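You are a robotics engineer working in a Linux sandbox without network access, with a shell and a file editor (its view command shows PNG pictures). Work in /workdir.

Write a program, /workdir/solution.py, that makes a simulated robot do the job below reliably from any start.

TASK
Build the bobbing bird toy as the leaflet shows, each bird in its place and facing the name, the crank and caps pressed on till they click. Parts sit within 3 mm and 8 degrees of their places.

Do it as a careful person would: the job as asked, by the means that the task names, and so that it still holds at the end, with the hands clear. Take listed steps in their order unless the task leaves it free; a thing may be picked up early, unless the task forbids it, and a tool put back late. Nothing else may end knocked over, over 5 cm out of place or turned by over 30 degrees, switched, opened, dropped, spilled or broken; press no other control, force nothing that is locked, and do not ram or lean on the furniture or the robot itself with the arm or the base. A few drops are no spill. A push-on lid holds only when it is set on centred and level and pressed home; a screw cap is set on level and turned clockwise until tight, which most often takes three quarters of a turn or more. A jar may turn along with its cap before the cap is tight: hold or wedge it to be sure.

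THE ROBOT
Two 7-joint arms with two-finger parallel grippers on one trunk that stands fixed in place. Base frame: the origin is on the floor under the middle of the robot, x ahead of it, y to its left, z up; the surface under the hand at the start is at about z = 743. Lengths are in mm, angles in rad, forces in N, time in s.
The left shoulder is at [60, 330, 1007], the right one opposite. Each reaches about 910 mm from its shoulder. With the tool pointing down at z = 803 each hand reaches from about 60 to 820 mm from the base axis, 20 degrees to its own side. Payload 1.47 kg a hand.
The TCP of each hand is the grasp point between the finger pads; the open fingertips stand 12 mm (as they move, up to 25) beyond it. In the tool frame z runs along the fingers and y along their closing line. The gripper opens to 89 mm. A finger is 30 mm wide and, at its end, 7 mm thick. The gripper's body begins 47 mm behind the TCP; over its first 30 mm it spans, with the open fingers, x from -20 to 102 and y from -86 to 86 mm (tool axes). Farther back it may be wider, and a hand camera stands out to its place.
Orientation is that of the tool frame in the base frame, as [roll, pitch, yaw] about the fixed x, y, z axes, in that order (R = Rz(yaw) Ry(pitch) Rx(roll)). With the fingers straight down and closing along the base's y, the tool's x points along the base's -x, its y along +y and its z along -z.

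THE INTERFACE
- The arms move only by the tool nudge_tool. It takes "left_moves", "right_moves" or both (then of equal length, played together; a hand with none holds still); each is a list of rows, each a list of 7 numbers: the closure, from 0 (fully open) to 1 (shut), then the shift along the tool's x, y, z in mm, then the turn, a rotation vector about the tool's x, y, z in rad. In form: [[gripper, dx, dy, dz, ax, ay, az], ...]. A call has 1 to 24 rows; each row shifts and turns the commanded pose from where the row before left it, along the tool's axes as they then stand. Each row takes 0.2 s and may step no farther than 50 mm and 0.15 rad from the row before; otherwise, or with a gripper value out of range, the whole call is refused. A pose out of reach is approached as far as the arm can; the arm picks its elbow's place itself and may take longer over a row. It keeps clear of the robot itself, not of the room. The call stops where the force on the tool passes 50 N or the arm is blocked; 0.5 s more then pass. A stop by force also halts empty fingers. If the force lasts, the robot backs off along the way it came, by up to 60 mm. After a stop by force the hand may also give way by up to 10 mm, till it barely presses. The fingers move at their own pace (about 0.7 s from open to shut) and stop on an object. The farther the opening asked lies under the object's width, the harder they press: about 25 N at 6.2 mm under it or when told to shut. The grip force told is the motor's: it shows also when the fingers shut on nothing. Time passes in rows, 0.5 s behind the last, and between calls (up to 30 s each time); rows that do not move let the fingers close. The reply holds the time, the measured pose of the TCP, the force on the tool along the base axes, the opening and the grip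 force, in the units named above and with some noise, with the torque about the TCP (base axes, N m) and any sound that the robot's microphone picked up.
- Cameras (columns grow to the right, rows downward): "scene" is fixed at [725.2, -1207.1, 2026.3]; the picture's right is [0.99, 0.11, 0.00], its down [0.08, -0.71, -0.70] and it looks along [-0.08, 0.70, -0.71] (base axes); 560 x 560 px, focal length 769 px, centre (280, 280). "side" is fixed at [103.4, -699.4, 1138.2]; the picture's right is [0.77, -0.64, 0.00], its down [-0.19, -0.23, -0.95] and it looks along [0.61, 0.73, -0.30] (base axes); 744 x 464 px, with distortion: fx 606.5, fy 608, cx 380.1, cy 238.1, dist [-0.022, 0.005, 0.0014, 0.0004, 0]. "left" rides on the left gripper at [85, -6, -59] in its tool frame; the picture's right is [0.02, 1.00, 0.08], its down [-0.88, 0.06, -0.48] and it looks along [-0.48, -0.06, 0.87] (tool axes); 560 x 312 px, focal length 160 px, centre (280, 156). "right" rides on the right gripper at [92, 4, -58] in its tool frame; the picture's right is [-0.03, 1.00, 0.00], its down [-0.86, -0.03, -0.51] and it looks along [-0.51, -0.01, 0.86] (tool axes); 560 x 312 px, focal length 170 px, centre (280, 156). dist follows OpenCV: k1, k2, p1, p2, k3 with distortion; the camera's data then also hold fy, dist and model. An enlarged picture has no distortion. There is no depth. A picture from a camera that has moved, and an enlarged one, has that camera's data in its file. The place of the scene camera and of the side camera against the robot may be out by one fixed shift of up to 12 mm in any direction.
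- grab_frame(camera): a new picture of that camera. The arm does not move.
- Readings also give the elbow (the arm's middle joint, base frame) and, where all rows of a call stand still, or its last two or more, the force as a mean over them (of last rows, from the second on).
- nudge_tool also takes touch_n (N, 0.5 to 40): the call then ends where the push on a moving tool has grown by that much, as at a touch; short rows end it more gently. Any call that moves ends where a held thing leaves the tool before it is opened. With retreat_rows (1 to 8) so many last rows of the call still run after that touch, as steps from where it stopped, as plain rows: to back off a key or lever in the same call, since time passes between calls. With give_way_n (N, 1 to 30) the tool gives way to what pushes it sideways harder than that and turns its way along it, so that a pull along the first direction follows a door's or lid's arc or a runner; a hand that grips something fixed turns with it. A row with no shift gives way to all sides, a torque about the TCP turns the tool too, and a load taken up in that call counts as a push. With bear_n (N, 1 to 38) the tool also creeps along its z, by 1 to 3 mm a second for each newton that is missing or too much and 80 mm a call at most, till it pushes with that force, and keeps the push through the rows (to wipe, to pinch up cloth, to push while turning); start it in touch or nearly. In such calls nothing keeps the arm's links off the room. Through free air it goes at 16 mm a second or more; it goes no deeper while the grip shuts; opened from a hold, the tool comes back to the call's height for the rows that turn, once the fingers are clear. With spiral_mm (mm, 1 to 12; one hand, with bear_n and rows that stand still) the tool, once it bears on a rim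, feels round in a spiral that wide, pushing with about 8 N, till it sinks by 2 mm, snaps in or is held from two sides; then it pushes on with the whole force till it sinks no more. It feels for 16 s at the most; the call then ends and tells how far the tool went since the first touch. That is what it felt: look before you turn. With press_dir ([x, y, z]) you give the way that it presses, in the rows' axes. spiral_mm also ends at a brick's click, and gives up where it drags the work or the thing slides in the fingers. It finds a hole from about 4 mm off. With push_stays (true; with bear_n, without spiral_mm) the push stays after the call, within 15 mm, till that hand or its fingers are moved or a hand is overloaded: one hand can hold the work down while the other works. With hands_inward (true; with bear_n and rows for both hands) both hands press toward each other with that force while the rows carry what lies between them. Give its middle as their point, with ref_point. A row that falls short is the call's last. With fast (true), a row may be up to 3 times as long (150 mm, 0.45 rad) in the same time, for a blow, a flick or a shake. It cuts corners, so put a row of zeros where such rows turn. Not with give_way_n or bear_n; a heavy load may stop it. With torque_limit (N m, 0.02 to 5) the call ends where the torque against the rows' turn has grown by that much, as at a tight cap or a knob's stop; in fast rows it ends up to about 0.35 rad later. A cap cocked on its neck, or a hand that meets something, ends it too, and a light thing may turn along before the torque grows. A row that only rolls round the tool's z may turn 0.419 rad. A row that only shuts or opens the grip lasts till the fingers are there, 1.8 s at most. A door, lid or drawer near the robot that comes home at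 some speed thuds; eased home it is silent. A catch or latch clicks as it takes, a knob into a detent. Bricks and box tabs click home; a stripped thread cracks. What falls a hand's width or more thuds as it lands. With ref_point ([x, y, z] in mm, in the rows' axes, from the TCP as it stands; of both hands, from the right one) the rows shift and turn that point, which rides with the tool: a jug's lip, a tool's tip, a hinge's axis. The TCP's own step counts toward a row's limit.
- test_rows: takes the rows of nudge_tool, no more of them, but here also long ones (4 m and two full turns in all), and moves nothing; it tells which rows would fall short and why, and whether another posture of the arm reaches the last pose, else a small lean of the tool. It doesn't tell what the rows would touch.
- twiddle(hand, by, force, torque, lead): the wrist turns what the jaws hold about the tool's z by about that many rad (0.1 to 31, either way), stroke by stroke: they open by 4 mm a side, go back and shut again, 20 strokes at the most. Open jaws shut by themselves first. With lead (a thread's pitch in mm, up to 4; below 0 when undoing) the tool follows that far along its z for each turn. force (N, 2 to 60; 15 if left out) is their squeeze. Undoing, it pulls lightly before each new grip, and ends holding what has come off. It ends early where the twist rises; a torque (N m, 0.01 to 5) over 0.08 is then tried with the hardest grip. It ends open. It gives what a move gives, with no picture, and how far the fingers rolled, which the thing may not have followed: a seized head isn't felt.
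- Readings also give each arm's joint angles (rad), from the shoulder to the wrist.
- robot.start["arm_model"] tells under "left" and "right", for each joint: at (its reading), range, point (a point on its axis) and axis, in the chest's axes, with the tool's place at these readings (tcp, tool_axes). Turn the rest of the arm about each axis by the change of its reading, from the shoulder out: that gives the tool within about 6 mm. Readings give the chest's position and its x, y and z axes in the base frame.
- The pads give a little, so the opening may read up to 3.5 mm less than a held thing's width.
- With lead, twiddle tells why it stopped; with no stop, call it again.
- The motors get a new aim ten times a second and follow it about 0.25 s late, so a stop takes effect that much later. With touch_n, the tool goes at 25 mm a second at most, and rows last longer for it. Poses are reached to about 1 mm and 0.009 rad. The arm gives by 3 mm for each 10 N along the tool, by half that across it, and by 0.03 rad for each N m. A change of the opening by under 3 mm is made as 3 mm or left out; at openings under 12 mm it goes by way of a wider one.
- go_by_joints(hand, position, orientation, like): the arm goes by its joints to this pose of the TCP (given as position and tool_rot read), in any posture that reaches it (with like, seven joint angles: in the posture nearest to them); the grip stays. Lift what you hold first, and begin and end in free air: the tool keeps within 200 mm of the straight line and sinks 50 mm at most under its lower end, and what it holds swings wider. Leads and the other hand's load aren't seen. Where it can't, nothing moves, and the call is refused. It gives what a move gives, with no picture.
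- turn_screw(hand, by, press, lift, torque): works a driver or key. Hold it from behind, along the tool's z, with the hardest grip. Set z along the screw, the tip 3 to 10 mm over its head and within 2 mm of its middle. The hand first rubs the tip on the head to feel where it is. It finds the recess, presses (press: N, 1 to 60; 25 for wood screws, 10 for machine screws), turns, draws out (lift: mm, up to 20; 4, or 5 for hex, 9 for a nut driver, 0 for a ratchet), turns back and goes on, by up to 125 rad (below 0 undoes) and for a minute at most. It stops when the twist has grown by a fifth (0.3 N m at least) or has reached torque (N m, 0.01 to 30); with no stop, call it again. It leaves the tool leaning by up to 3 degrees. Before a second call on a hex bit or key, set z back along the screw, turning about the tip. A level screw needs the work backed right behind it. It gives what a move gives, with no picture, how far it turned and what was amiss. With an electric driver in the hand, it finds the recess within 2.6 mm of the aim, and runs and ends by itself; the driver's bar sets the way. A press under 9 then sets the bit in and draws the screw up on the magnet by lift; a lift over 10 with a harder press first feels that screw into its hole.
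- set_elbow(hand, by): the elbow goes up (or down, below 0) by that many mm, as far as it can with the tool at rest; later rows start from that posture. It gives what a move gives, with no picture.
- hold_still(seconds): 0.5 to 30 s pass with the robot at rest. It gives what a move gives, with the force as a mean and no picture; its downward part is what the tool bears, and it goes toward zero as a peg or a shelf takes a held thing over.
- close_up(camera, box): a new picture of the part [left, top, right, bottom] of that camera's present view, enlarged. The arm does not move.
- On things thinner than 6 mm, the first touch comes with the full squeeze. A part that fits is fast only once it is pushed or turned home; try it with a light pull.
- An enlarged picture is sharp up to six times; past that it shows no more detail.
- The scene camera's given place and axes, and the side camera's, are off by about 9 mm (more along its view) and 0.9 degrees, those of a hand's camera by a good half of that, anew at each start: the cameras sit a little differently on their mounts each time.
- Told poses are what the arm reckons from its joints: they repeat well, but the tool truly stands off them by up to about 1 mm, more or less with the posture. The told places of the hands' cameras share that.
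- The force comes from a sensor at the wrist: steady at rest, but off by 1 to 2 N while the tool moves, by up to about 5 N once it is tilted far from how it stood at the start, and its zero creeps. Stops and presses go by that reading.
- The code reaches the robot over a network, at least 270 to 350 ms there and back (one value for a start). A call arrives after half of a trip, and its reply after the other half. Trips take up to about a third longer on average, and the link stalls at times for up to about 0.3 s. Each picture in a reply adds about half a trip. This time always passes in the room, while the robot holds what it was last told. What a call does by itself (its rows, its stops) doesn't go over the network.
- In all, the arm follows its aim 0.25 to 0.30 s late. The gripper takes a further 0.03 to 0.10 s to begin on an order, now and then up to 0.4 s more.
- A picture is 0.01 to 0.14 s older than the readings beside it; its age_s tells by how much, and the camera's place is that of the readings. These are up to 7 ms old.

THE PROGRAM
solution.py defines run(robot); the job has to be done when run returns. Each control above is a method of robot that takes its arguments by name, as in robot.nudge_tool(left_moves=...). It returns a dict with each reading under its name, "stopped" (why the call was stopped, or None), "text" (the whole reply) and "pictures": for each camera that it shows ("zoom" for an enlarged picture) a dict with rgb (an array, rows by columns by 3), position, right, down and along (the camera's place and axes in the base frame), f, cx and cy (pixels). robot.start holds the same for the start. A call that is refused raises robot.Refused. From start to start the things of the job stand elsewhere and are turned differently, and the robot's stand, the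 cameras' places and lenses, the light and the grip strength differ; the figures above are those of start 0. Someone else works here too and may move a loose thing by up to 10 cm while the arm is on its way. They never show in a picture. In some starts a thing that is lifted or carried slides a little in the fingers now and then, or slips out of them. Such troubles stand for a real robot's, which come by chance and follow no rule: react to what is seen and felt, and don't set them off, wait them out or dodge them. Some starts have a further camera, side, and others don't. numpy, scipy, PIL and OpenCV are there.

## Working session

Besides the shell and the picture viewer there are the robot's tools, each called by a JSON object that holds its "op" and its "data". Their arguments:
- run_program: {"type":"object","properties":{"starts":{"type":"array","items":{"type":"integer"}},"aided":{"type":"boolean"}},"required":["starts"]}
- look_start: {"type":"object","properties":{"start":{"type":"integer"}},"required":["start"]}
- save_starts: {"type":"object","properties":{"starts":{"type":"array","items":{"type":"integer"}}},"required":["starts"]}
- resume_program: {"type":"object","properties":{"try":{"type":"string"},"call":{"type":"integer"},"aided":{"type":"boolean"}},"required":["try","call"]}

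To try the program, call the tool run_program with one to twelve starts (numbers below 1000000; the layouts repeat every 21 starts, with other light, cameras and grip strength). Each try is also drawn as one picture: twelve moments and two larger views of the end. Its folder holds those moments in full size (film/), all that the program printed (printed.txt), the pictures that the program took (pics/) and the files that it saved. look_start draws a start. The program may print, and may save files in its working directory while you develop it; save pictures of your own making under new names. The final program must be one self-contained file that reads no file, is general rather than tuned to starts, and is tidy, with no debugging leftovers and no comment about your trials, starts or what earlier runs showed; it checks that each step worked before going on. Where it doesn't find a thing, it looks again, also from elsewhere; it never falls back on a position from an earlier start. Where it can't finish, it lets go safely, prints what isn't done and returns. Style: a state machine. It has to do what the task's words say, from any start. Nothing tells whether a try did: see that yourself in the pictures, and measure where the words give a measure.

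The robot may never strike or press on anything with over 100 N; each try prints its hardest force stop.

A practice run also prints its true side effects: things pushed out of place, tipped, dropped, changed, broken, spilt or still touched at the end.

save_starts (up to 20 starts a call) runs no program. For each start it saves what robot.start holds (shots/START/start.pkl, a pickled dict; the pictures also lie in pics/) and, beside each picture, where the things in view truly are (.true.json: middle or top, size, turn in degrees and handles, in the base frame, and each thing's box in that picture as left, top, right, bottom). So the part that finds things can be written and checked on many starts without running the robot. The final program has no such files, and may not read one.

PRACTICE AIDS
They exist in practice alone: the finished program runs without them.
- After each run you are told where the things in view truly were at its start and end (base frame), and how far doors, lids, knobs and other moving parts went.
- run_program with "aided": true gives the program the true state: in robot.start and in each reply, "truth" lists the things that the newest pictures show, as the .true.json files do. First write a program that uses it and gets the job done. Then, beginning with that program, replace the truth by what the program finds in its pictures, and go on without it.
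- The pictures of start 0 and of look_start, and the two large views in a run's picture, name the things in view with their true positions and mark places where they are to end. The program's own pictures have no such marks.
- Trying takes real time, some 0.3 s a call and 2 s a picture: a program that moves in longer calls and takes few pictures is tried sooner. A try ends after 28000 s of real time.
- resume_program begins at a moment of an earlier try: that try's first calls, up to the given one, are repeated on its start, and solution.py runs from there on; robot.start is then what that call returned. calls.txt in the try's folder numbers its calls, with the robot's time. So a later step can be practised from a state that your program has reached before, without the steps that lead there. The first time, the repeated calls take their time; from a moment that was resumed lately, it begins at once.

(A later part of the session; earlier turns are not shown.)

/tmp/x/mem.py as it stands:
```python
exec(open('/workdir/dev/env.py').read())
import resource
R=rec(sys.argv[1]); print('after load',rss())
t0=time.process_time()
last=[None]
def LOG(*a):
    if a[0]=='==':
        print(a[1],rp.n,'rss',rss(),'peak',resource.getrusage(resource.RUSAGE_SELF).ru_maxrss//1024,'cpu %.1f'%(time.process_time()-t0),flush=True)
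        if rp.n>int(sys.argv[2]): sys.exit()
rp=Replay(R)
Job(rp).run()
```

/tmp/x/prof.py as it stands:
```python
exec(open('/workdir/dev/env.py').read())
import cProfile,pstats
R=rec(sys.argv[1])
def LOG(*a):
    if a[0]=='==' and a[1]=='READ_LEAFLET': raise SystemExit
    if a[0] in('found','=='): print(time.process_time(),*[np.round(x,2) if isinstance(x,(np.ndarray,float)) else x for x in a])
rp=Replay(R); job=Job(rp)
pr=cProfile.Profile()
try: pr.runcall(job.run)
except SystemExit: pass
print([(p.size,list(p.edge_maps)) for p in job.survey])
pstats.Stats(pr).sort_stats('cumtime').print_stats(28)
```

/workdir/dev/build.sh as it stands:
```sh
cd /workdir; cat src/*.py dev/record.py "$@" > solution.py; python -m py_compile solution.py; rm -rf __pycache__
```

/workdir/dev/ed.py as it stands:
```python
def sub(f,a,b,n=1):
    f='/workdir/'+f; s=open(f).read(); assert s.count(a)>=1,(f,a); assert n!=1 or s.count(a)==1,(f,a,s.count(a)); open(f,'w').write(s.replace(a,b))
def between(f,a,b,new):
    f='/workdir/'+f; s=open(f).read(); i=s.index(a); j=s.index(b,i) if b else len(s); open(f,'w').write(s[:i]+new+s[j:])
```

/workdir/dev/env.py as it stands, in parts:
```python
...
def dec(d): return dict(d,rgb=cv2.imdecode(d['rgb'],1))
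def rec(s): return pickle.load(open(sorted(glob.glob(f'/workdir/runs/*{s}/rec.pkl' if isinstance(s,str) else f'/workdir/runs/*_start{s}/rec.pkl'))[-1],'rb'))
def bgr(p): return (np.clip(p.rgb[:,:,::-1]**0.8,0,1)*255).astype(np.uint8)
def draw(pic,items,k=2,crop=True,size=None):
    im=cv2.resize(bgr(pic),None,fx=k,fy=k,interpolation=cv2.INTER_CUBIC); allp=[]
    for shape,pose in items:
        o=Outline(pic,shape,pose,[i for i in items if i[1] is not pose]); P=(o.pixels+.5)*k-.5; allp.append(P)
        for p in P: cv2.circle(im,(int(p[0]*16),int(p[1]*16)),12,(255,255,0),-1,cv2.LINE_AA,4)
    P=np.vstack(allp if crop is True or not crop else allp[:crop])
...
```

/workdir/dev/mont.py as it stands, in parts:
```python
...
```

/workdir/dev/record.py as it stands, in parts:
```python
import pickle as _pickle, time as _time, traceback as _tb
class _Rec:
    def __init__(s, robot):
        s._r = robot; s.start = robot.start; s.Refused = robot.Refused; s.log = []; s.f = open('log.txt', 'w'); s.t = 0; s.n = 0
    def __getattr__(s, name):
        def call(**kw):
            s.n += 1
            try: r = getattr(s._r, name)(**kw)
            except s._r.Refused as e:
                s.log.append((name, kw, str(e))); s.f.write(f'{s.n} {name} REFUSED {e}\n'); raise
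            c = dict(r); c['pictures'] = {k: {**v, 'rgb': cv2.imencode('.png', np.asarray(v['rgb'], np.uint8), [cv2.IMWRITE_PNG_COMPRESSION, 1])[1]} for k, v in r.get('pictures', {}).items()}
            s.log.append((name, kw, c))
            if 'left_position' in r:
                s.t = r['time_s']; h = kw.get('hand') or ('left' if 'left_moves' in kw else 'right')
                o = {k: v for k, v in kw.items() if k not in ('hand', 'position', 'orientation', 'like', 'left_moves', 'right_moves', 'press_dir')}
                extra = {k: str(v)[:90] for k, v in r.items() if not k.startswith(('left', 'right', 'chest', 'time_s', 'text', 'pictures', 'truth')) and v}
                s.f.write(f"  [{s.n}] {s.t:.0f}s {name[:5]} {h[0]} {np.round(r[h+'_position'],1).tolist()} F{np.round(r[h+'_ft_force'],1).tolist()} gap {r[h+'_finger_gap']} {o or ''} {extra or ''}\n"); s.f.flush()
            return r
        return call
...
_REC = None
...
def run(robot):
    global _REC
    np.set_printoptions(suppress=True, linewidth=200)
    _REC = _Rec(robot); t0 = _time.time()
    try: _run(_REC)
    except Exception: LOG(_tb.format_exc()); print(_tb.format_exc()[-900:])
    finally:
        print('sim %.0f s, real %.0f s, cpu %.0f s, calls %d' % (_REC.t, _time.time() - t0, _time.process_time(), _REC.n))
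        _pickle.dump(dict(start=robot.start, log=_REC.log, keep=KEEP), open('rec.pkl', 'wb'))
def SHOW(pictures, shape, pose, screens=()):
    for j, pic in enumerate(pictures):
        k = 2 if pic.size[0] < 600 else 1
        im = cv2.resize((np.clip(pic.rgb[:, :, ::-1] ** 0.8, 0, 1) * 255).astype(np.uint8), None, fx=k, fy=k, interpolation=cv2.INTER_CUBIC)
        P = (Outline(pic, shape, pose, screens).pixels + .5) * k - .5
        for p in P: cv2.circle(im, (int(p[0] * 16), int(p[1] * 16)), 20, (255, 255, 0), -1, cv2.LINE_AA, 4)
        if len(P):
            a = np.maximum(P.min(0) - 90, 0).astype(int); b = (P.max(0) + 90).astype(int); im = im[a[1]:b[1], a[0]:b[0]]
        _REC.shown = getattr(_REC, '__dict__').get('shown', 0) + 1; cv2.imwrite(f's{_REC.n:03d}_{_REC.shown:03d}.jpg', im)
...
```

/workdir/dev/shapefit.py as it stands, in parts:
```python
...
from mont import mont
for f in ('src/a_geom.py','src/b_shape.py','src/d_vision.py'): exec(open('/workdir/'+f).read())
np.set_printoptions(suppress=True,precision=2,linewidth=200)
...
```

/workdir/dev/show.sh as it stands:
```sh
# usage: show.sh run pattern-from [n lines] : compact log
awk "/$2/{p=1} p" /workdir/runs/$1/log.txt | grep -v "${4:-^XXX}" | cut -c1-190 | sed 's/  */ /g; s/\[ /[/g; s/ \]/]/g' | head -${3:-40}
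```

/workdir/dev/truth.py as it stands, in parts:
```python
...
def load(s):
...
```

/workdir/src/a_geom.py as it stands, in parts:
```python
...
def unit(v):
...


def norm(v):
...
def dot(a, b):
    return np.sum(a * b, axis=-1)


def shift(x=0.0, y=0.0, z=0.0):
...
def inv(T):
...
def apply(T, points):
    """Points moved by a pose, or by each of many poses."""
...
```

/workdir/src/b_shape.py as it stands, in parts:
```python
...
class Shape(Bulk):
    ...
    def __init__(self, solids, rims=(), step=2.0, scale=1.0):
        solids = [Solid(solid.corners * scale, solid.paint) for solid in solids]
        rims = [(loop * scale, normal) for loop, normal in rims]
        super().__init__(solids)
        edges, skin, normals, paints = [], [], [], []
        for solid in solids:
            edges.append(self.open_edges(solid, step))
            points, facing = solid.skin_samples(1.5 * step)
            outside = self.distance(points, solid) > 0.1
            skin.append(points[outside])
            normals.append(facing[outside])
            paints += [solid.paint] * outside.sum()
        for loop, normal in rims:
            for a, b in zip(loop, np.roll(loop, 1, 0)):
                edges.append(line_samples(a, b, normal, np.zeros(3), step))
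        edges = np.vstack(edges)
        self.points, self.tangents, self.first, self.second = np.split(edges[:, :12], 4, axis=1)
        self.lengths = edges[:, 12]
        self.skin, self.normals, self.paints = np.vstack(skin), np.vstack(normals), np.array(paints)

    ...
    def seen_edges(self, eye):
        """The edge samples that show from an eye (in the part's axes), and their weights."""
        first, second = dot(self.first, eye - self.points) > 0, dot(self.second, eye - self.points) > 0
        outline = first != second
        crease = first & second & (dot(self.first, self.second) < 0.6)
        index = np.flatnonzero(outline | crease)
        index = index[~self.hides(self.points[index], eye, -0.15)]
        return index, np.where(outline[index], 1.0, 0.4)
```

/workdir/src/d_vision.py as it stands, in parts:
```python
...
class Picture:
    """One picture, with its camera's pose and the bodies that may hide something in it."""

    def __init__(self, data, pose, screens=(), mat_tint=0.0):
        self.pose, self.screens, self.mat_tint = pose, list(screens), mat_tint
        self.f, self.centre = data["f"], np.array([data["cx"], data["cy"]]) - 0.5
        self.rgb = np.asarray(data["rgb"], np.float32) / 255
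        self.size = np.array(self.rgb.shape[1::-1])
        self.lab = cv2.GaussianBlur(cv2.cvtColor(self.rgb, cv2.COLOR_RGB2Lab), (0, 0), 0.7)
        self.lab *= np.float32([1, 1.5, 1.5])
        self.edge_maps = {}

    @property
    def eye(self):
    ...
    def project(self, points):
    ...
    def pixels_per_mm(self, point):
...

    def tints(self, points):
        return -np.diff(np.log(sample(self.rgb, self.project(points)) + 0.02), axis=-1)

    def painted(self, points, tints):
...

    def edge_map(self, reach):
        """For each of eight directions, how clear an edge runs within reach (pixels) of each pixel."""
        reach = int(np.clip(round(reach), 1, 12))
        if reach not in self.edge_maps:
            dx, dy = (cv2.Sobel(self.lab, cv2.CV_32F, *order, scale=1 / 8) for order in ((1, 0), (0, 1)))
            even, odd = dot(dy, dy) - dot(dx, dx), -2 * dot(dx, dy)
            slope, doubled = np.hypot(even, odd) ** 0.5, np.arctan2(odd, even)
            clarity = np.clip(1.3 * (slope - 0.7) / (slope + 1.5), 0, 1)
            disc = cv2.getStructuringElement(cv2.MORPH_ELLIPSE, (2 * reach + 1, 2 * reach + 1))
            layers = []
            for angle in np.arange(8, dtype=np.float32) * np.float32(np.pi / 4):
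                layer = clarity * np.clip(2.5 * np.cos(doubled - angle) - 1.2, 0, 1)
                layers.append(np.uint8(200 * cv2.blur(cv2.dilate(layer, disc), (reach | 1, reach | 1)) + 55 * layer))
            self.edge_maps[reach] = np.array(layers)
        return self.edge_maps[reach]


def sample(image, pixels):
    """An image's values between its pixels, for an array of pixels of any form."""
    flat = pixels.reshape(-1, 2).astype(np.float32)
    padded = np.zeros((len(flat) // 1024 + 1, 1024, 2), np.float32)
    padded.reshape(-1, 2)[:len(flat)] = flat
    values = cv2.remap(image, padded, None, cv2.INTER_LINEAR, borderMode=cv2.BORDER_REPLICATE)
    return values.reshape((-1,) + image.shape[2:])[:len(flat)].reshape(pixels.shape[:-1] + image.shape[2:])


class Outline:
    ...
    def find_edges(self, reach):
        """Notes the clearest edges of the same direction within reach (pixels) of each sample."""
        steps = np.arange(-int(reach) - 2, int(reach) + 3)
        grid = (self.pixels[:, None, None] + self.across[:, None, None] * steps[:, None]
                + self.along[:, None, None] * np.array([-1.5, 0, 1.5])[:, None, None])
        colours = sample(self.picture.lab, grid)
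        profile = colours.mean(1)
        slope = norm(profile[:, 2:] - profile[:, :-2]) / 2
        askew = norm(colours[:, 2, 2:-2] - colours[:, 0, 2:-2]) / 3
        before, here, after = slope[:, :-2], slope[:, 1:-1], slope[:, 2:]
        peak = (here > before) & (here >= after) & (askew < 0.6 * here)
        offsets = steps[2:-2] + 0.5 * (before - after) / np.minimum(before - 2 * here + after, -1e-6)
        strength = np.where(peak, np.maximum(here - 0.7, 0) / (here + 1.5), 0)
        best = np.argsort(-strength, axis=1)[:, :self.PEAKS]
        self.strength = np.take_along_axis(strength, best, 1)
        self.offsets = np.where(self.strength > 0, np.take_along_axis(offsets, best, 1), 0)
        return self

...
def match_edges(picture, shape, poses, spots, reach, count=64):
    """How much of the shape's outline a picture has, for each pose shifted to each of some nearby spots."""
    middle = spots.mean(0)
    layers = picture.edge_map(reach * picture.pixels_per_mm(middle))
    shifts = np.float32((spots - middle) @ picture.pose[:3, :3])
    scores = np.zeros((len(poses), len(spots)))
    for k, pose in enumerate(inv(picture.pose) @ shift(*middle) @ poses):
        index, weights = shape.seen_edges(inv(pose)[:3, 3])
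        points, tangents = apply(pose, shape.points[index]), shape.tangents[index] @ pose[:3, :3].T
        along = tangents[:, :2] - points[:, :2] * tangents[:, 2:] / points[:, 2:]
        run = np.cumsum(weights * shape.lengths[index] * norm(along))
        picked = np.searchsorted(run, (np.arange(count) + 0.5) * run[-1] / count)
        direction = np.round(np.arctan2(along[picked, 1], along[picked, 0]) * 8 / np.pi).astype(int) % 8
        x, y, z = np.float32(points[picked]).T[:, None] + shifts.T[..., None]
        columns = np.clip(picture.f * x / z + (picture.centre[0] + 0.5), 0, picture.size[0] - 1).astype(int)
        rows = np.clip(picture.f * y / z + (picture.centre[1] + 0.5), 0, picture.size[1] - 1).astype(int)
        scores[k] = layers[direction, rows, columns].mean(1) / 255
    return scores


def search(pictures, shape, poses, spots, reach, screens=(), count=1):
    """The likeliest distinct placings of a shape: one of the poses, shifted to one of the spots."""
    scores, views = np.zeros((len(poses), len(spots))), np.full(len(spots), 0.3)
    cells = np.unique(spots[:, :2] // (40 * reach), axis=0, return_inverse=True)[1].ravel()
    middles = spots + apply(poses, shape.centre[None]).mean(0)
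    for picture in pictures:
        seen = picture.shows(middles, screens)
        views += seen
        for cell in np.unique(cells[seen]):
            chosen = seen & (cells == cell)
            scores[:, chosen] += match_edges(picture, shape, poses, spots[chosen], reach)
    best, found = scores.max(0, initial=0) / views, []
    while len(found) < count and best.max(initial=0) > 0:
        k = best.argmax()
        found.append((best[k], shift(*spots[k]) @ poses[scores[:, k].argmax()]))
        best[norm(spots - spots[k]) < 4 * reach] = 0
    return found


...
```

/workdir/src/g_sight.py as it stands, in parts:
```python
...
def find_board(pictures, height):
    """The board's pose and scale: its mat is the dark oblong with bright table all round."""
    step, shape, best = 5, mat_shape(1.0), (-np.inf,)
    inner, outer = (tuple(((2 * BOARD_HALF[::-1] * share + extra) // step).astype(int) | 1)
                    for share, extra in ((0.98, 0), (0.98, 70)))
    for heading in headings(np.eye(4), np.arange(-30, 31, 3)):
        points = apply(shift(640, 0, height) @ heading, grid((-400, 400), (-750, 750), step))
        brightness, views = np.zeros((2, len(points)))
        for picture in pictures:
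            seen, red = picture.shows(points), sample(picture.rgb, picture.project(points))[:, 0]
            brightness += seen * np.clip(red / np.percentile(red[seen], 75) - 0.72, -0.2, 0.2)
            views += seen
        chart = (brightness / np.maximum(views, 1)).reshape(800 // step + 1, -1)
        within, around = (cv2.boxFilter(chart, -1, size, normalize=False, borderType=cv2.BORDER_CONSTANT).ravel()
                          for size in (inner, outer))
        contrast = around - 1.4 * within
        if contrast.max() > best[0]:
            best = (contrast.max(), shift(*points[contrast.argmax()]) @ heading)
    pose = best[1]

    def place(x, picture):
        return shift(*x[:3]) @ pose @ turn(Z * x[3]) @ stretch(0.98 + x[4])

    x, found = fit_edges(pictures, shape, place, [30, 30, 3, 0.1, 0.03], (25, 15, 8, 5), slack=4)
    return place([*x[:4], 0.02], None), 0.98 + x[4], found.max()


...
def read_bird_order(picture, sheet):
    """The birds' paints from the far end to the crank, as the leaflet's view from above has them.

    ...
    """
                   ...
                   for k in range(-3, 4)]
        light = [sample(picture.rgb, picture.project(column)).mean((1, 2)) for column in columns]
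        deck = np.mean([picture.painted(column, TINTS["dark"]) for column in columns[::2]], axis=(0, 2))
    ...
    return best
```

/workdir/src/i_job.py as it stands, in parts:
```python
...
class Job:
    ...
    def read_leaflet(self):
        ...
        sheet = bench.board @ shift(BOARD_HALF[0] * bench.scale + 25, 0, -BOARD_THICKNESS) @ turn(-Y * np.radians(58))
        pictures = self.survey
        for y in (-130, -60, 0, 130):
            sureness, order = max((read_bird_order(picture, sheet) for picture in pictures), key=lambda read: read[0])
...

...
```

```bash
cd /workdir && cat > /tmp/x/e1.py <<'EOF'
exec(open('/workdir/dev/ed.py').read())
f='src/d_vision.py'
sub(f,'''        self.rgb = np.asarray(data["rgb"], np.float32) / 255
        self.size = np.array(self.rgb.shape[1::-1])
        self.lab = cv2.GaussianBlur(cv2.cvtColor(self.rgb, cv2.COLOR_RGB2Lab), (0, 0), 0.7)
        self.lab *= np.float32([1, 1.5, 1.5])
        self.edge_maps = {}
''','''        self.rgb = np.asarray(data["rgb"], np.uint8)
        self.size = np.array(self.rgb.shape[1::-1])
        lab = cv2.GaussianBlur(cv2.cvtColor(self.rgb / np.float32(255), cv2.COLOR_RGB2Lab), (0, 0), 0.7)
        self.lab = np.int16(lab * np.float32([1, 1.5, 1.5]) * self.SHADES)
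''')
sub(f,'''that may hide something in it."""

''','''that may hide something in it."""

    SHADES = 100  # kept for each unit of the Lab colours

''')
sub(f,'''    def tints(self, points):
        return -np.diff(np.log(sample(self.rgb, self.project(points)) + 0.02), axis=-1)
''','''    def colours(self, points):
        return sample(self.rgb, self.project(points)) / 255

    def tints(self, points):
        return -np.diff(np.log(self.colours(points) + 0.02), axis=-1)
''')
between(f,'    def edge_map(self, reach):','def sample(','''    def edge_map(self, low, high, reach):
        """For each of eight directions, how clear an edge runs within reach (pixels) of each pixel in a window."""
        reach, window = int(np.clip(round(reach), 1, 12)), self.lab[low[1]:high[1] + 1, low[0]:high[0] + 1]
        dx, dy = (cv2.Sobel(window, cv2.CV_32F, *order, scale=1 / 8 / self.SHADES) for order in ((1, 0), (0, 1)))
        even, odd = (dy * dy - dx * dx) @ np.ones(3, np.float32), (-2 * dx * dy) @ np.ones(3, np.float32)
        power = np.hypot(even, odd) + 1e-6
        clarity = np.clip(1.3 * (power ** 0.5 - 0.7) / (power ** 0.5 + 1.5), 0, 1)
        disc = cv2.getStructuringElement(cv2.MORPH_ELLIPSE, (2 * reach + 1, 2 * reach + 1))
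        layers = []
        for angle in np.arange(8, dtype=np.float32) * np.float32(np.pi / 4):
            layer = np.uint8(255 * clarity * np.clip(2.5 * (even * np.cos(angle) + odd * np.sin(angle)) / power - 1.2, 0, 1))
            near = cv2.blur(cv2.dilate(layer, disc), (reach | 1, reach | 1))
            layers.append(cv2.addWeighted(near, 0.78, layer, 0.22, 0))
        return np.array(layers)


''')
sub(f,"colours = sample(self.picture.lab, grid)\n","colours = sample(self.picture.lab, grid) / np.float32(Picture.SHADES)\n")
between(f,'    middle = spots.mean(0)\n','def search(','''    middle, corners = spots.mean(0), apply(poses, shape.corners).reshape(-1, 3)
    bounds = zip(spots.min(0) + corners.min(0) - reach, spots.max(0) + corners.max(0) + reach)
    pixels = np.clip(picture.project(np.array(list(itertools.product(*bounds)))), 0, picture.size - 1).astype(int)
    low, high = pixels.min(0), pixels.max(0)
    layers = picture.edge_map(low, high, reach * picture.pixels_per_mm(middle))
    shifts, centre = np.float32((spots - middle) @ picture.pose[:3, :3]), np.float32(picture.centre + 0.5 - low)
    scores = np.zeros((len(poses), len(spots)))
    for k, pose in enumerate(inv(picture.pose) @ shift(*middle) @ poses):
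        index, weights = shape.edges_toward(inv(pose)[:3, 3])
        points, tangents = apply(pose, shape.points[index]), shape.tangents[index] @ pose[:3, :3].T
        along = tangents[:, :2] - points[:, :2] * tangents[:, 2:] / points[:, 2:]
        run = np.cumsum(weights * shape.lengths[index] * norm(along))
        picked = np.searchsorted(run, (np.arange(count) + 0.5) * run[-1] / count)
        direction = np.round(np.arctan2(along[picked, 1], along[picked, 0]) * 8 / np.pi).astype(int) % 8
        x, y, z = np.float32(points[picked]).T[:, None] + shifts.T[..., None]
        columns = np.clip(picture.f * x / z + centre[0], 0, layers.shape[2] - 1).astype(int)
        rows = np.clip(picture.f * y / z + centre[1], 0, layers.shape[1] - 1).astype(int)
        scores[k] = layers[direction, rows, columns].mean(1) / 255
    return scores


''')
sub(f,"scores, views = np.zeros((len(poses), len(spots))), np.full","scores, views = np.zeros((len(poses), len(spots)), np.float32), np.full")
f='src/b_shape.py'
sub(f,'''        return index, np.where(outline[index], 1.0, 0.4)
''','''        return index, np.where(outline[index], 1.0, 0.4)

    def edges_toward(self, eye):
        """As seen_edges, but from about that direction, and remembered."""
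        direction = tuple(np.round(6 * unit(eye - self.centre)))
        if direction not in self.aspects:
            self.aspects[direction] = self.seen_edges(self.centre + 300 * unit(direction))
        return self.aspects[direction]
''')
sub(f,"        self.lengths = edges[:, 12]\n","        self.lengths, self.aspects = edges[:, 12], {}\n")
f='src/g_sight.py'
sub(f,"sample(picture.rgb, picture.project(points))[:, 0]","picture.colours(points)[:, 0]")
sub(f,"sample(picture.rgb, picture.project(column)).mean((1, 2))","picture.colours(column).mean((1, 2))")
f='src/a_geom.py'
sub(f,"return np.sum(a * b, axis=-1)",'return np.einsum("...i,...i", a, b)')
sub('dev/env.py',"np.clip(p.rgb[:,:,::-1]**0.8,0,1)","np.clip((p.rgb[:,:,::-1]/255)**0.8,0,1)")
sub('dev/record.py',"np.clip(pic.rgb[:, :, ::-1] ** 0.8, 0, 1)","np.clip((pic.rgb[:, :, ::-1] / np.float32(255)) ** 0.8, 0, 1)")
# the recorder streams to disk
sub('dev/record.py',"s.log = []; s.f","s.log = _Stream(); s.f")
sub('dev/record.py',"class _Rec:","""import resource as _res
class _Stream:
    def __init__(s): s.f = open('calls.pkl', 'wb')
    def append(s, x): _pickle.dump(x, s.f); s.f.flush()
class _Rec:""")
sub('dev/record.py',"calls %d' % (_REC.t, _time.time() - t0, _time.process_time(), _REC.n))","calls %d, peak %d MB' % (_REC.t, _time.time() - t0, _time.process_time(), _REC.n, _res.getrusage(_res.RUSAGE_SELF).ru_maxrss // 1024))")
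sub('dev/record.py',"log=_REC.log, keep","keep")
between('dev/env.py',"def rec(s)","def bgr","""def rec(s):
    f=sorted(glob.glob(f'/workdir/runs/*{s}/rec.pkl' if isinstance(s,str) else f'/workdir/runs/*_start{s}/rec.pkl'))[-1]; R=pickle.load(open(f,'rb'))
    if 'log' not in R:
        R['log']=[]; g=open(f.replace('rec.pkl','calls.pkl'),'rb')
        while g.peek(1): R['log'].append(pickle.load(g))
    return R
""")
EOF
python /tmp/x/e1.py; sed -i 's/^print(\[(p.size.*$//' /tmp/x/prof.py; python /tmp/x/prof.py 011_start28 | cut -c1-170 | head -44;  python /tmp/x/mem.py 011_start28 130; df -h /workdir | tail -1
```

```text
0.701088001 == FIND_BOARD
4.006341113 == CALIBRATE
8.698584321 == FIND_PARTS
14.159440133 found deck 0.91 [546.16 260.69 764.32] [-0.08 -1.    0.  ] [0. 0. 1.]
20.407891331 found camshaft 0.83 [788.48  65.2  775.67] [0.99 0.13 0.07] [ 0.13 -0.99 -0.06]
25.036491431 found red bird 0.73 [ 814.43 -171.83  780.07] [-0.32 -0.95 -0.  ] [ 0. -0.  1.]
33.519167676 found white bird 0.86 [ 717.67 -112.54  780.07] [0.91 0.41 0.  ] [-0. -0.  1.]
36.939105915 found green bird 0.83 [ 699.06 -245.77  780.07] [-0.95  0.31 -0.  ] [-0. -0.  1.]
49.5074008 found crank 0.87 [ 646.31 -178.7   775.22] [1.   0.08 0.  ] [ 0.08 -1.   -0.  ]
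52.949591956 found rod 0.88 [753.06 284.81 785.12] [1.   0.07 0.  ] [-0.  0.  1.]
52.953205519 found rod 0.87 [757.53 235.66 785.12] [1.   0.06 0.  ] [-0. -0.  1.]
52.963205477 found rod 0.76 [727.57 324.32 785.12] [0.25 0.97 0.  ] [-0.  0.  1.]
58.069005089 found cap 0.98 [811.72 263.15 765.4 ] [ 1.   -0.02  0.  ] [-0. -0.  1.]
64.339180606 found cap 1.0 [718.38 413.02 753.79] [ 1.   -0.04 -0.  ] [ 0. -0.  1.]
         17341483 function calls (17341141 primitive calls) in 54.283 seconds

   Ordered by: cumulative time
   List reduced from 581 to 28 due to restriction <28>

   ncalls  tottime  percall  cumtime  percall filename:lineno(function)
       31    0.263    0.008   29.297    0.945 /workdir/src/d_vision.py:198(search)
     3163   12.731    0.004   28.598    0.009 /workdir/src/d_vision.py:175(match_edges)
    32639    2.397    0.000   14.367    0.000 /workdir/src/b_shape.py:91(hides)
     3734    0.731    0.000   13.854    0.004 /workdir/src/d_vision.py:38(shows)
   128949    4.320    0.000    8.035    0.000 /workdir/src/b_shape.py:23(hides)
     3163    2.944    0.001    7.422    0.002 /workdir/src/d_vision.py:57(edge_map)
      167    0.323    0.002    6.830    0.041 /workdir/src/d_vision.py:129(fit_edges)
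      165    0.003    0.000    6.547    0.040 /workdir/src/g_sight.py:39(fit_pose)
   624894    5.844    0.000    5.844    0.000 {method 'reduce' of 'numpy.ufunc' objects}
     2446    0.097    0.000    4.963    0.002 /workdir/src/d_vision.py:87(__init__)
        1    0.001    0.001    3.929    3.929 /workdir/src/i_job.py:80(calibrate)
    25330    3.256    0.000    3.256    0.000 {dilate}
     5931    0.335    0.000    3.187    0.001 /workdir/src/b_shape.py:138(seen_edges)
    69306    0.313    0.000    2.962    0.000 /workdir/src/b_shape.py:147(edges_toward)
      152    0.037    0.000    2.610    0.017 /workdir/src/g_sight.py:127(likeness)
        1    0.000    0.000    1.991    1.991 /workdir/src/i_job.py:57(find_board)
   111588    0.093    0.000    1.894    0.000 /workdir/src/a_geom.py:21(norm)
   112497    0.532    0.000    1.846    0.000 /workdir/src/a_geom.py:16(unit)
        1    0.002    0.002    1.776    1.776 /workdir/src/g_sight.py:56(calibrate)
    72579    0.036    0.000    1.692    0.000 {method 'max' of 'numpy.ndarray' objects}
after load 153
FIND_BOARD 0 rss 196 peak 196 cpu 0.2
CALIBRATE 6 rss 223 peak 223 cpu 4.4
FIND_PARTS 58 rss 278 peak 278 cpu 9.6
READ_LEAFLET 58 rss 295 peak 313 cpu 71.1
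/dev/vda        252G  2.9G   79G   4% /Traceback (most recent call last):
  File "/tmp/x/mem.py", line 12, in <module>
    Job(rp).run()
    ~~~~~~~~~~~^^
  File "/workdir/src/i_job.py", line 41, in run
    state = getattr(self, state.name.lower())()
  File "/workdir/src/i_job.py", line 134, in read_leaflet
    pictures = bench.look_round(apply(sheet, (50, y, 0)), 130, 2)
  File "/workdir/src/f_bench.py", line 157, in look_round
    self.travel(arm, pose)
    ~~~~~~~~~~~^^^^^^^^^^^
  File "/workdir/src/f_bench.py", line 104, in travel
    arm.swing_to(end)
    ~~~~~~~~~~~~^^^^^
  File "/workdir/src/e_arm.py", line 200, in swing_to
    self.note(self.robot.go_by_joints(hand=self.side, position=goal[:3, 3].tolist(),
              ~~~~~~~~~~~~~~~~~~~~~~~^^^^^^^^^^^^^^^^^^^^^^^^^^^^^^^^^^^^^^^^^^^^^^^
                                      orientation=angles.tolist(), like=(joints * self.mirror).tolist()))
                                      ^^^^^^^^^^^^^^^^^^^^^^^^^^^^^^^^^^^^^^^^^^^^^^^^^^^^^^^^^^^^^^^^^^
  File "<string>", line 56, in call
AssertionError: (63, 'close_up', 'go_by_joints')
```

```bash
cd /workdir && python - <<'EOF'
exec(open('/workdir/dev/ed.py').read())
sub('src/i_job.py',"        pictures = self.survey\n","        pictures, self.survey = self.survey, []\n")
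EOF
ls runs/011_start28/s37* runs/011_start28/s41* runs/011_start28/s50* runs/011_start28/s49*; sh dev/show.sh 011_start28 '^.36[0-9]. == PLAN' 60 '^  '
```

```text
runs/011_start28/s371_080.jpg
runs/011_start28/s373_081.jpg
runs/011_start28/s374_082.jpg
runs/011_start28/s410_097.jpg
runs/011_start28/s413_098.jpg
runs/011_start28/s414_099.jpg
runs/011_start28/s492_130.jpg
runs/011_start28/s496_131.jpg
runs/011_start28/s499_132.jpg
runs/011_start28/s500_133.jpg
[363] == PLAN
[363] == PLAN
[363] hold red bird 1.07 right [-0.31 -0.95 -0. 0.47 -0.16 -0.87 803.77 -168.18 796.43] False
[363] == APPROACH
[367] refit red bird 0.97 [0.03 0.47 -0.] [-0. 0. 0.24]
[367] == GRASP
[368] grasp [0.41 -0.51 0.2]
[371] in hand red bird 0.86 -0.63 [-1.12 -0.6 1.04] [-0.96 -3.55 -0.06]
[371] == CARRY
[373] refit frame 0.97 [-1.07 0.02 -0.27] [-0. -0.09 -0.06]
[373] == LINE_UP
[374] refit rod 0.0 [0. 0. 0.] [0. -0. 0.]
[374] TROUBLE the rod isn't where it should be
[374] == RECOVER
[387] refit frame 0.94 [0.85 -0.17 0.] [0. -0. 0.07]
[387] refit white bird 0.82 [0.72 -0.69 0.43] [1.43 0.58 -0.26]
[387] refit green bird 0.76 [0.93 -0.62 -0.] [-0. -0. 0.06]
[403] refit red bird 0.65 [0.2 -1.46 -0.13] [-0.15 0.06 1.74]
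[403] refit white bird 0.72 [-0.2 0.23 -0.] [-0. -0. -0.09]
[403] refit green bird 0.87 [-0.65 0.93 -0.38] [0. -0.51 0.06]
[403] == PLAN
[403] hold red bird 0.71 right [-1. -0.03 0. 0.01 -0.34 -0.94 623.21 -253.58 796.68] False
[403] == APPROACH
[406] refit red bird 0.91 [0.46 -0.09 0.] [0. 0. -0.1]
[406] == GRASP
[407] grasp [0.52 -0.47 -0.01]
[410] in hand red bird 0.89 -0.63 [-0.38 -0.42 0.14] [-1.61 -1.48 -0.9]
[410] == CARRY
[413] refit frame 0.94 [-1.25 0.11 0.34] [0. 0.18 -0.03]
[413] == LINE_UP
[414] refit rod 0.0 [0. 0. 0.] [-0. 0. 0.]
[414] TROUBLE the rod isn't where it should be
[414] == RECOVER
[427] refit frame 0.94 [1.36 -0.08 -0.] [0. -0. -0.02]
[427] refit white bird 0.81 [0.66 -1.19 -2.8] [-2.02 -1.6 -0.24]
[443] refit red bird 0.7 [0.48 -0.76 -0.63] [0.06 0.17 1.07]
[443] refit white bird 0.85 [-1.1 1.39 2.55] [0.34 0.96 0.39]
[443] refit green bird 0.84 [0.12 -0.04 -0.53] [0.38 0.08 0.05]
[443] == PLAN
[443] hold red bird 0.72 right [1. 0.02 -0. 0. -0.34 -0.94 626.42 -253.03 796.36] False
[443] == APPROACH
[446] refit red bird 0.84 [-0.24 -0.84 0.] [-0. -0. -0.1]
[446] == GRASP
[447] grasp [-0.66 -0.32 -0.46]
[450] in hand red bird 0.85 -0.63 [-0.01 -0.44 -0.6] [-0.12 0.06 -0.01]
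[450] == CARRY
[453] refit frame 0.93 [-0.93 -0.32 -0.54] [0.02 0.03 0.06]
[453] == LINE_UP
[454] refit rod 0.99 [-1.31 -0.13 0.14] [0.16 2.09 -0.26]
[454] host [0.62 0.04 0.17]
[455] in hand red bird 0.77 -0.63 [-0.09 -0.15 0.2] [-0.11 0.05 0.36]
[455] == INSERT
[456] settle [0.02 0.43 0.] [-1.11 -2.52 3.55]
[457] short red bird -0.61 [0.42 -0.16 -0.61]
[457] seated red bird 0 [0.42 -0.16 -0.61]
[457] == RELEASE
[461] refit frame 0.93 [-0.01 -0.12 0.13] [0. -0.03 0.]
[462] refit red bird 0.92 [-0.3 0.18 0.22] [0.09 -1.12 -0.2]
[462] check red bird [-0.25 0.54 -0.17]
[462] == PLAN
```

```bash
cd /workdir/runs/011_start28 && python ../../dev/mont.py /tmp/x/m.png 2 0.6 s373_081.jpg s374_082.jpg s413_098.jpg s414_099.jpg s500_133.jpg s454*.jpg
```

```text
(no output)
```

View /tmp/x/m.png

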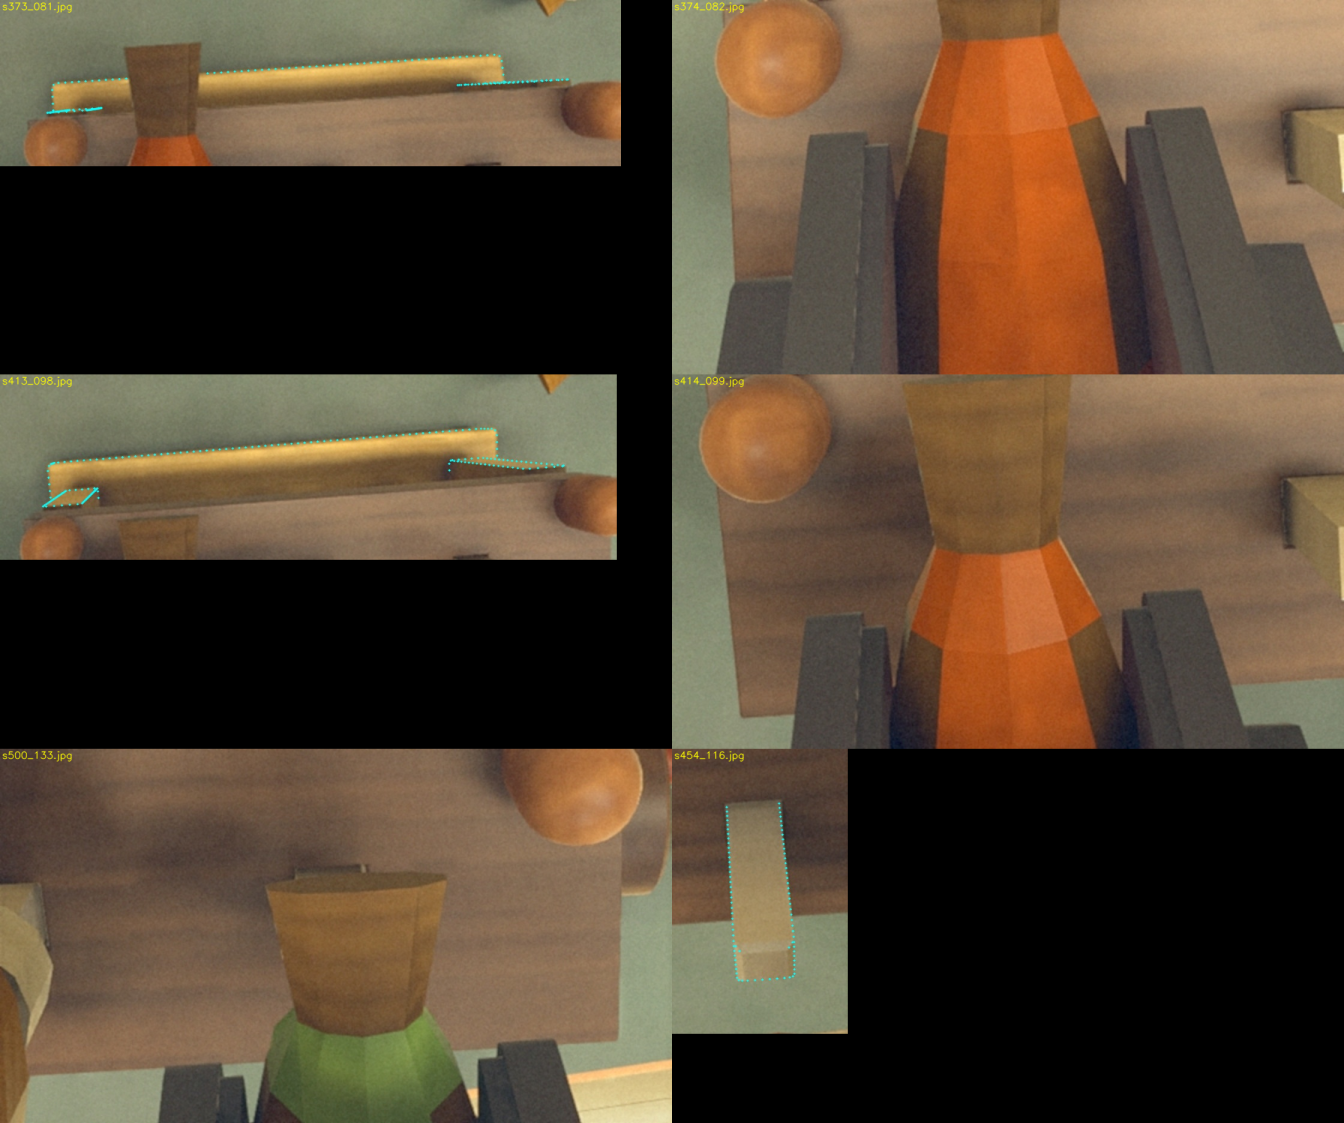

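```bash
cd /workdir && for r in 011_start28 011_start31; do echo "=== $r"; awk '/hold crank/{p=1} /hold deck/{p=0} p' runs/$r/log.txt | sed 's/  */ /g; s/\[ /[/g; s/ \]/]/g' | cut -c1-170 | grep -v '^ \[[0-9]*\] [0-9]*s go_by' | awk '/LINE_UP/{q=1} q' | grep -v '^ \[' | head -34; done
```

```text
=== 011_start28
[135] == LINE_UP
[136] in hand crank 0.96 -0.47 [0.06 -0. -0.] [0.02 0. -0.06]
[136] == INSERT
[138] settle [0.15 -0. 0.18] [0.07 -0.3 -1.36]
[139] short crank -0.15 [0.6 0.13 -0.67]
[140] press 8 7.5 -1.2 [-0.4 0. -0.3] [-0.2 1.2 -0.2]
[141] press 13 12.2 -1.09 [0.3 -0.3 -0.4] [-0.3 0.8 0.2]
[142] press 18 16.7 -0.68 [0.6 0. -0.2] [-0.1 0.7 0.1]
[143] press 23 18.0 4.61 [-0.4 2.8 -0.4] [-0.9 -1.8 1.]
[144] press 28 22.29 5.22 [-0.7 2.5 -0.6] [-1.7 -2.7 -0.2]
[145] seated crank 0 [-0.4 2.43 -1.27]
[145] == RELEASE
[152] refit frame 0.96 [-1.61 -2.57 -0.08] [0.01 -0.01 0.38]
[153] refit crank 1.0 [0.08 -5.38 1.05] [-0.27 -0.02 0.29]
[153] check crank [0.29 0.56 -0.01]
[153] == PLAN
[153] == PRESS
[158] refit frame 0.95 [0.72 0.08 -0.49] [0.01 0.11 0.04]
[165] press 8 8.1 -1.1 [0.1 0.2 0.] [-0.2 1.3 0.3]
[166] press 13 12.4 -0.9 [-0.2 0.1 0.] [-0.5 1. 0.5]
[167] press 18 17.81 -0.59 [0.2 0.3 -0.1] [-0.6 0.9 0.6]
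[168] press 23 20.5 0.51 [0.3 1.3 0.5] [-0.3 0.8 0.6]
[172] == PLAN
[172] == PLAN
=== 011_start31
[110] == LINE_UP
[111] in hand crank 1.0 -0.71 [-0.28 0.03 0.27] [-0.03 0.5 -0.16]
[111] == INSERT
[113] settle [-0.18 -0.08 -0.08] [1.89 3.87 -2.51]
[114] short crank -0.16 [0.1 0.22 0.52]
[115] press 8 7.22 -0.84 [0.4 -0.5 0.3] [-0.1 0.2 -0.2]
[116] press 13 12.63 -0.44 [1. -1.1 0.1] [0.1 -1. -0.2]
[117] press 18 15.49 0.84 [0.2 0. 0.3] [-0.5 -1.2 -0.1]
[118] press 23 16.36 7.01 [-1.3 3. 0.6] [0.6 -3.8 -0.1]
[119] seated crank 0 [-0.5 2.82 1.32]
[119] == RELEASE
[126] refit frame 0.95 [0.66 -4.38 0.22] [0. -0.03 0.4]
[127] refit crank 1.0 [2.53 -7.41 -1.37] [-0.37 -0.01 -0.08]
[127] check crank [0.57 0.46 0.04]
[127] == PLAN
[127] == PRESS
[130] refit frame 0.95 [-0.23 -0.24 -0.9] [-0.03 -0. -0.06]
[137] press 8 6.93 0.27 [0.5 0. -0.2] [0. -0.5 0.5]
[138] press 13 11.02 0.54 [0.5 -0.2 0.1] [0. -1. 0.6]
[139] press 18 15.05 0.82 [0.7 0. 0.3] [-0.5 -1.4 0.2]
[140] press 23 18.89 1.98 [0.3 0.2 0.5] [-0.3 -2.2 1.]
[145] == PLAN
[145] == PLAN
```

```bash
cd /workdir && for r in 011_start28 011_start31 010_start4; do echo "=== $r"; grep -h 'short\|\] hold' runs/$r/log.txt | grep -v '^ ' | sed 's/  */ /g; s/\[ /[/g; s/ \]/]/g' | cut -c1-90 | awk '/hold/{printf "\n%s %s %s %s:", $3,$4,$5,$6; next} {sub(/.*short [a-z]* (bird )?/,""); printf " |%s", $0}'; echo; done
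```

```text
=== 011_start28

camshaft 1.75 left [0.94: |0.25 [0.34 -0.06 0.25]
crank 0.4 right [1.: |-0.15 [0.6 0.13 -0.67]
deck 0.14 left [1.: |-0.51 [0.41 -0.13 -0.51]
cap 0.5 left [0.97: |8.45 [0.56 0.07 8.45] |9.01 [0.66 0.2 9.01] |9.08 [0.37 -0.46 9.08] |9.43 [0.69 0.62 9.43] |1.05 [0.84 0.7 1.05]
cap 1.04 left [-0.24: |1.23 [-0.18 -0.15 1.23]
rod 0.12 left [-0.25:
rod 0.36 left [0.09: |0.61 [0.92 -0.19 0.61]
rod 0.37 left [0.08: |0.17 [0.52 -0.01 0.17]
rod 4.54 left [0.99:
rod 0.36 left [-0.26: |-0.59 [0.08 0.79 -0.59]
red bird 1.07 right:
red bird 0.71 right:
red bird 0.72 right: |-0.61 [0.42 -0.16 -0.61]
white bird 1.19 right: |9.43 [0.6 0.47 9.43] |-1.04 [1.27 0.22 -1.04]
green bird 0.38 right:
green bird 0.35 right: |-0.99 [0.74 0.16 -0.99]
=== 011_start31

camshaft 0.54 left [-0.98:
camshaft 1.28 left [-0.98: |0.7 [0.63 -0.47 0.7]
crank 1.69 right [0.95: |-0.16 [0.1 0.22 0.52]
deck 0.61 left [-0.99: |0.43 [-0.24 0.25 0.43]
cap 0.04 left [-0.96: |8.64 [0.17 -0.01 8.64] |2.01 [0.25 0.22 2.01]
cap 0.6 left [-0.31: |0.81 [0.21 0.16 0.81]
rod 0.0 left [0.21: |23.34 [-0.14 0.23 23.34] |24.16 [0.53 0.25 24.16] |-0.04 [0.14 -0.3 -0.04]
rod 0.0 left [0.23: |0.64 [0.25 0.16 0.64]
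rod 0.01 left [-0.23: |1.57 [1.04 -0.63 1.57]
red bird 2.49 right: |-0.96 [0.43 1.18 -0.97]
white bird 3.0 right:
white bird 0.59 left: |0.33 [0.44 0.41 0.33]
green bird 3.93 left:
green bird 0.05 left: |-1.15 [0.37 0.01 -1.15]
=== 010_start4

camshaft 0.16 right [-0.: |0.79 [0.22 0.1 0.79]
crank 0.4 right [-0.01: |-0.09 [-0.11 0.09 0.48]
deck 0.0 left [-0.17: |27.21 [-0.06 -0.45 27.21] |0.59 [0.18 0.2 0.59]
cap 0.0 right [0.86:
cap 0.05 right [0.96: |2.13 [0.13 0.52 2.13]
cap 0.6 left [-0.74: |2.59 [0.18 0.07 2.59]
rod 0.0 left [0.1: |1.51 [0.65 0.02 1.51]
rod 0.0 left [0.12: |28.91 [-0.18 -0.07 28.91] |1.12 [0.33 -0.05 1.12]
rod 0.02 left [-0.26: |29.15 [-0.03 0.03 29.15] |0.98 [0.53 0.05 0.98]
red bird 0.35 right: |2.43 [0.05 0.86 2.43]
white bird 0.0 right: |12.03 [0.36 0.43 12.03] |2.21 [-0.02 0.62 2.21]
green bird 0.0 right: |2.05 [0.52 0.41 2.05]
```

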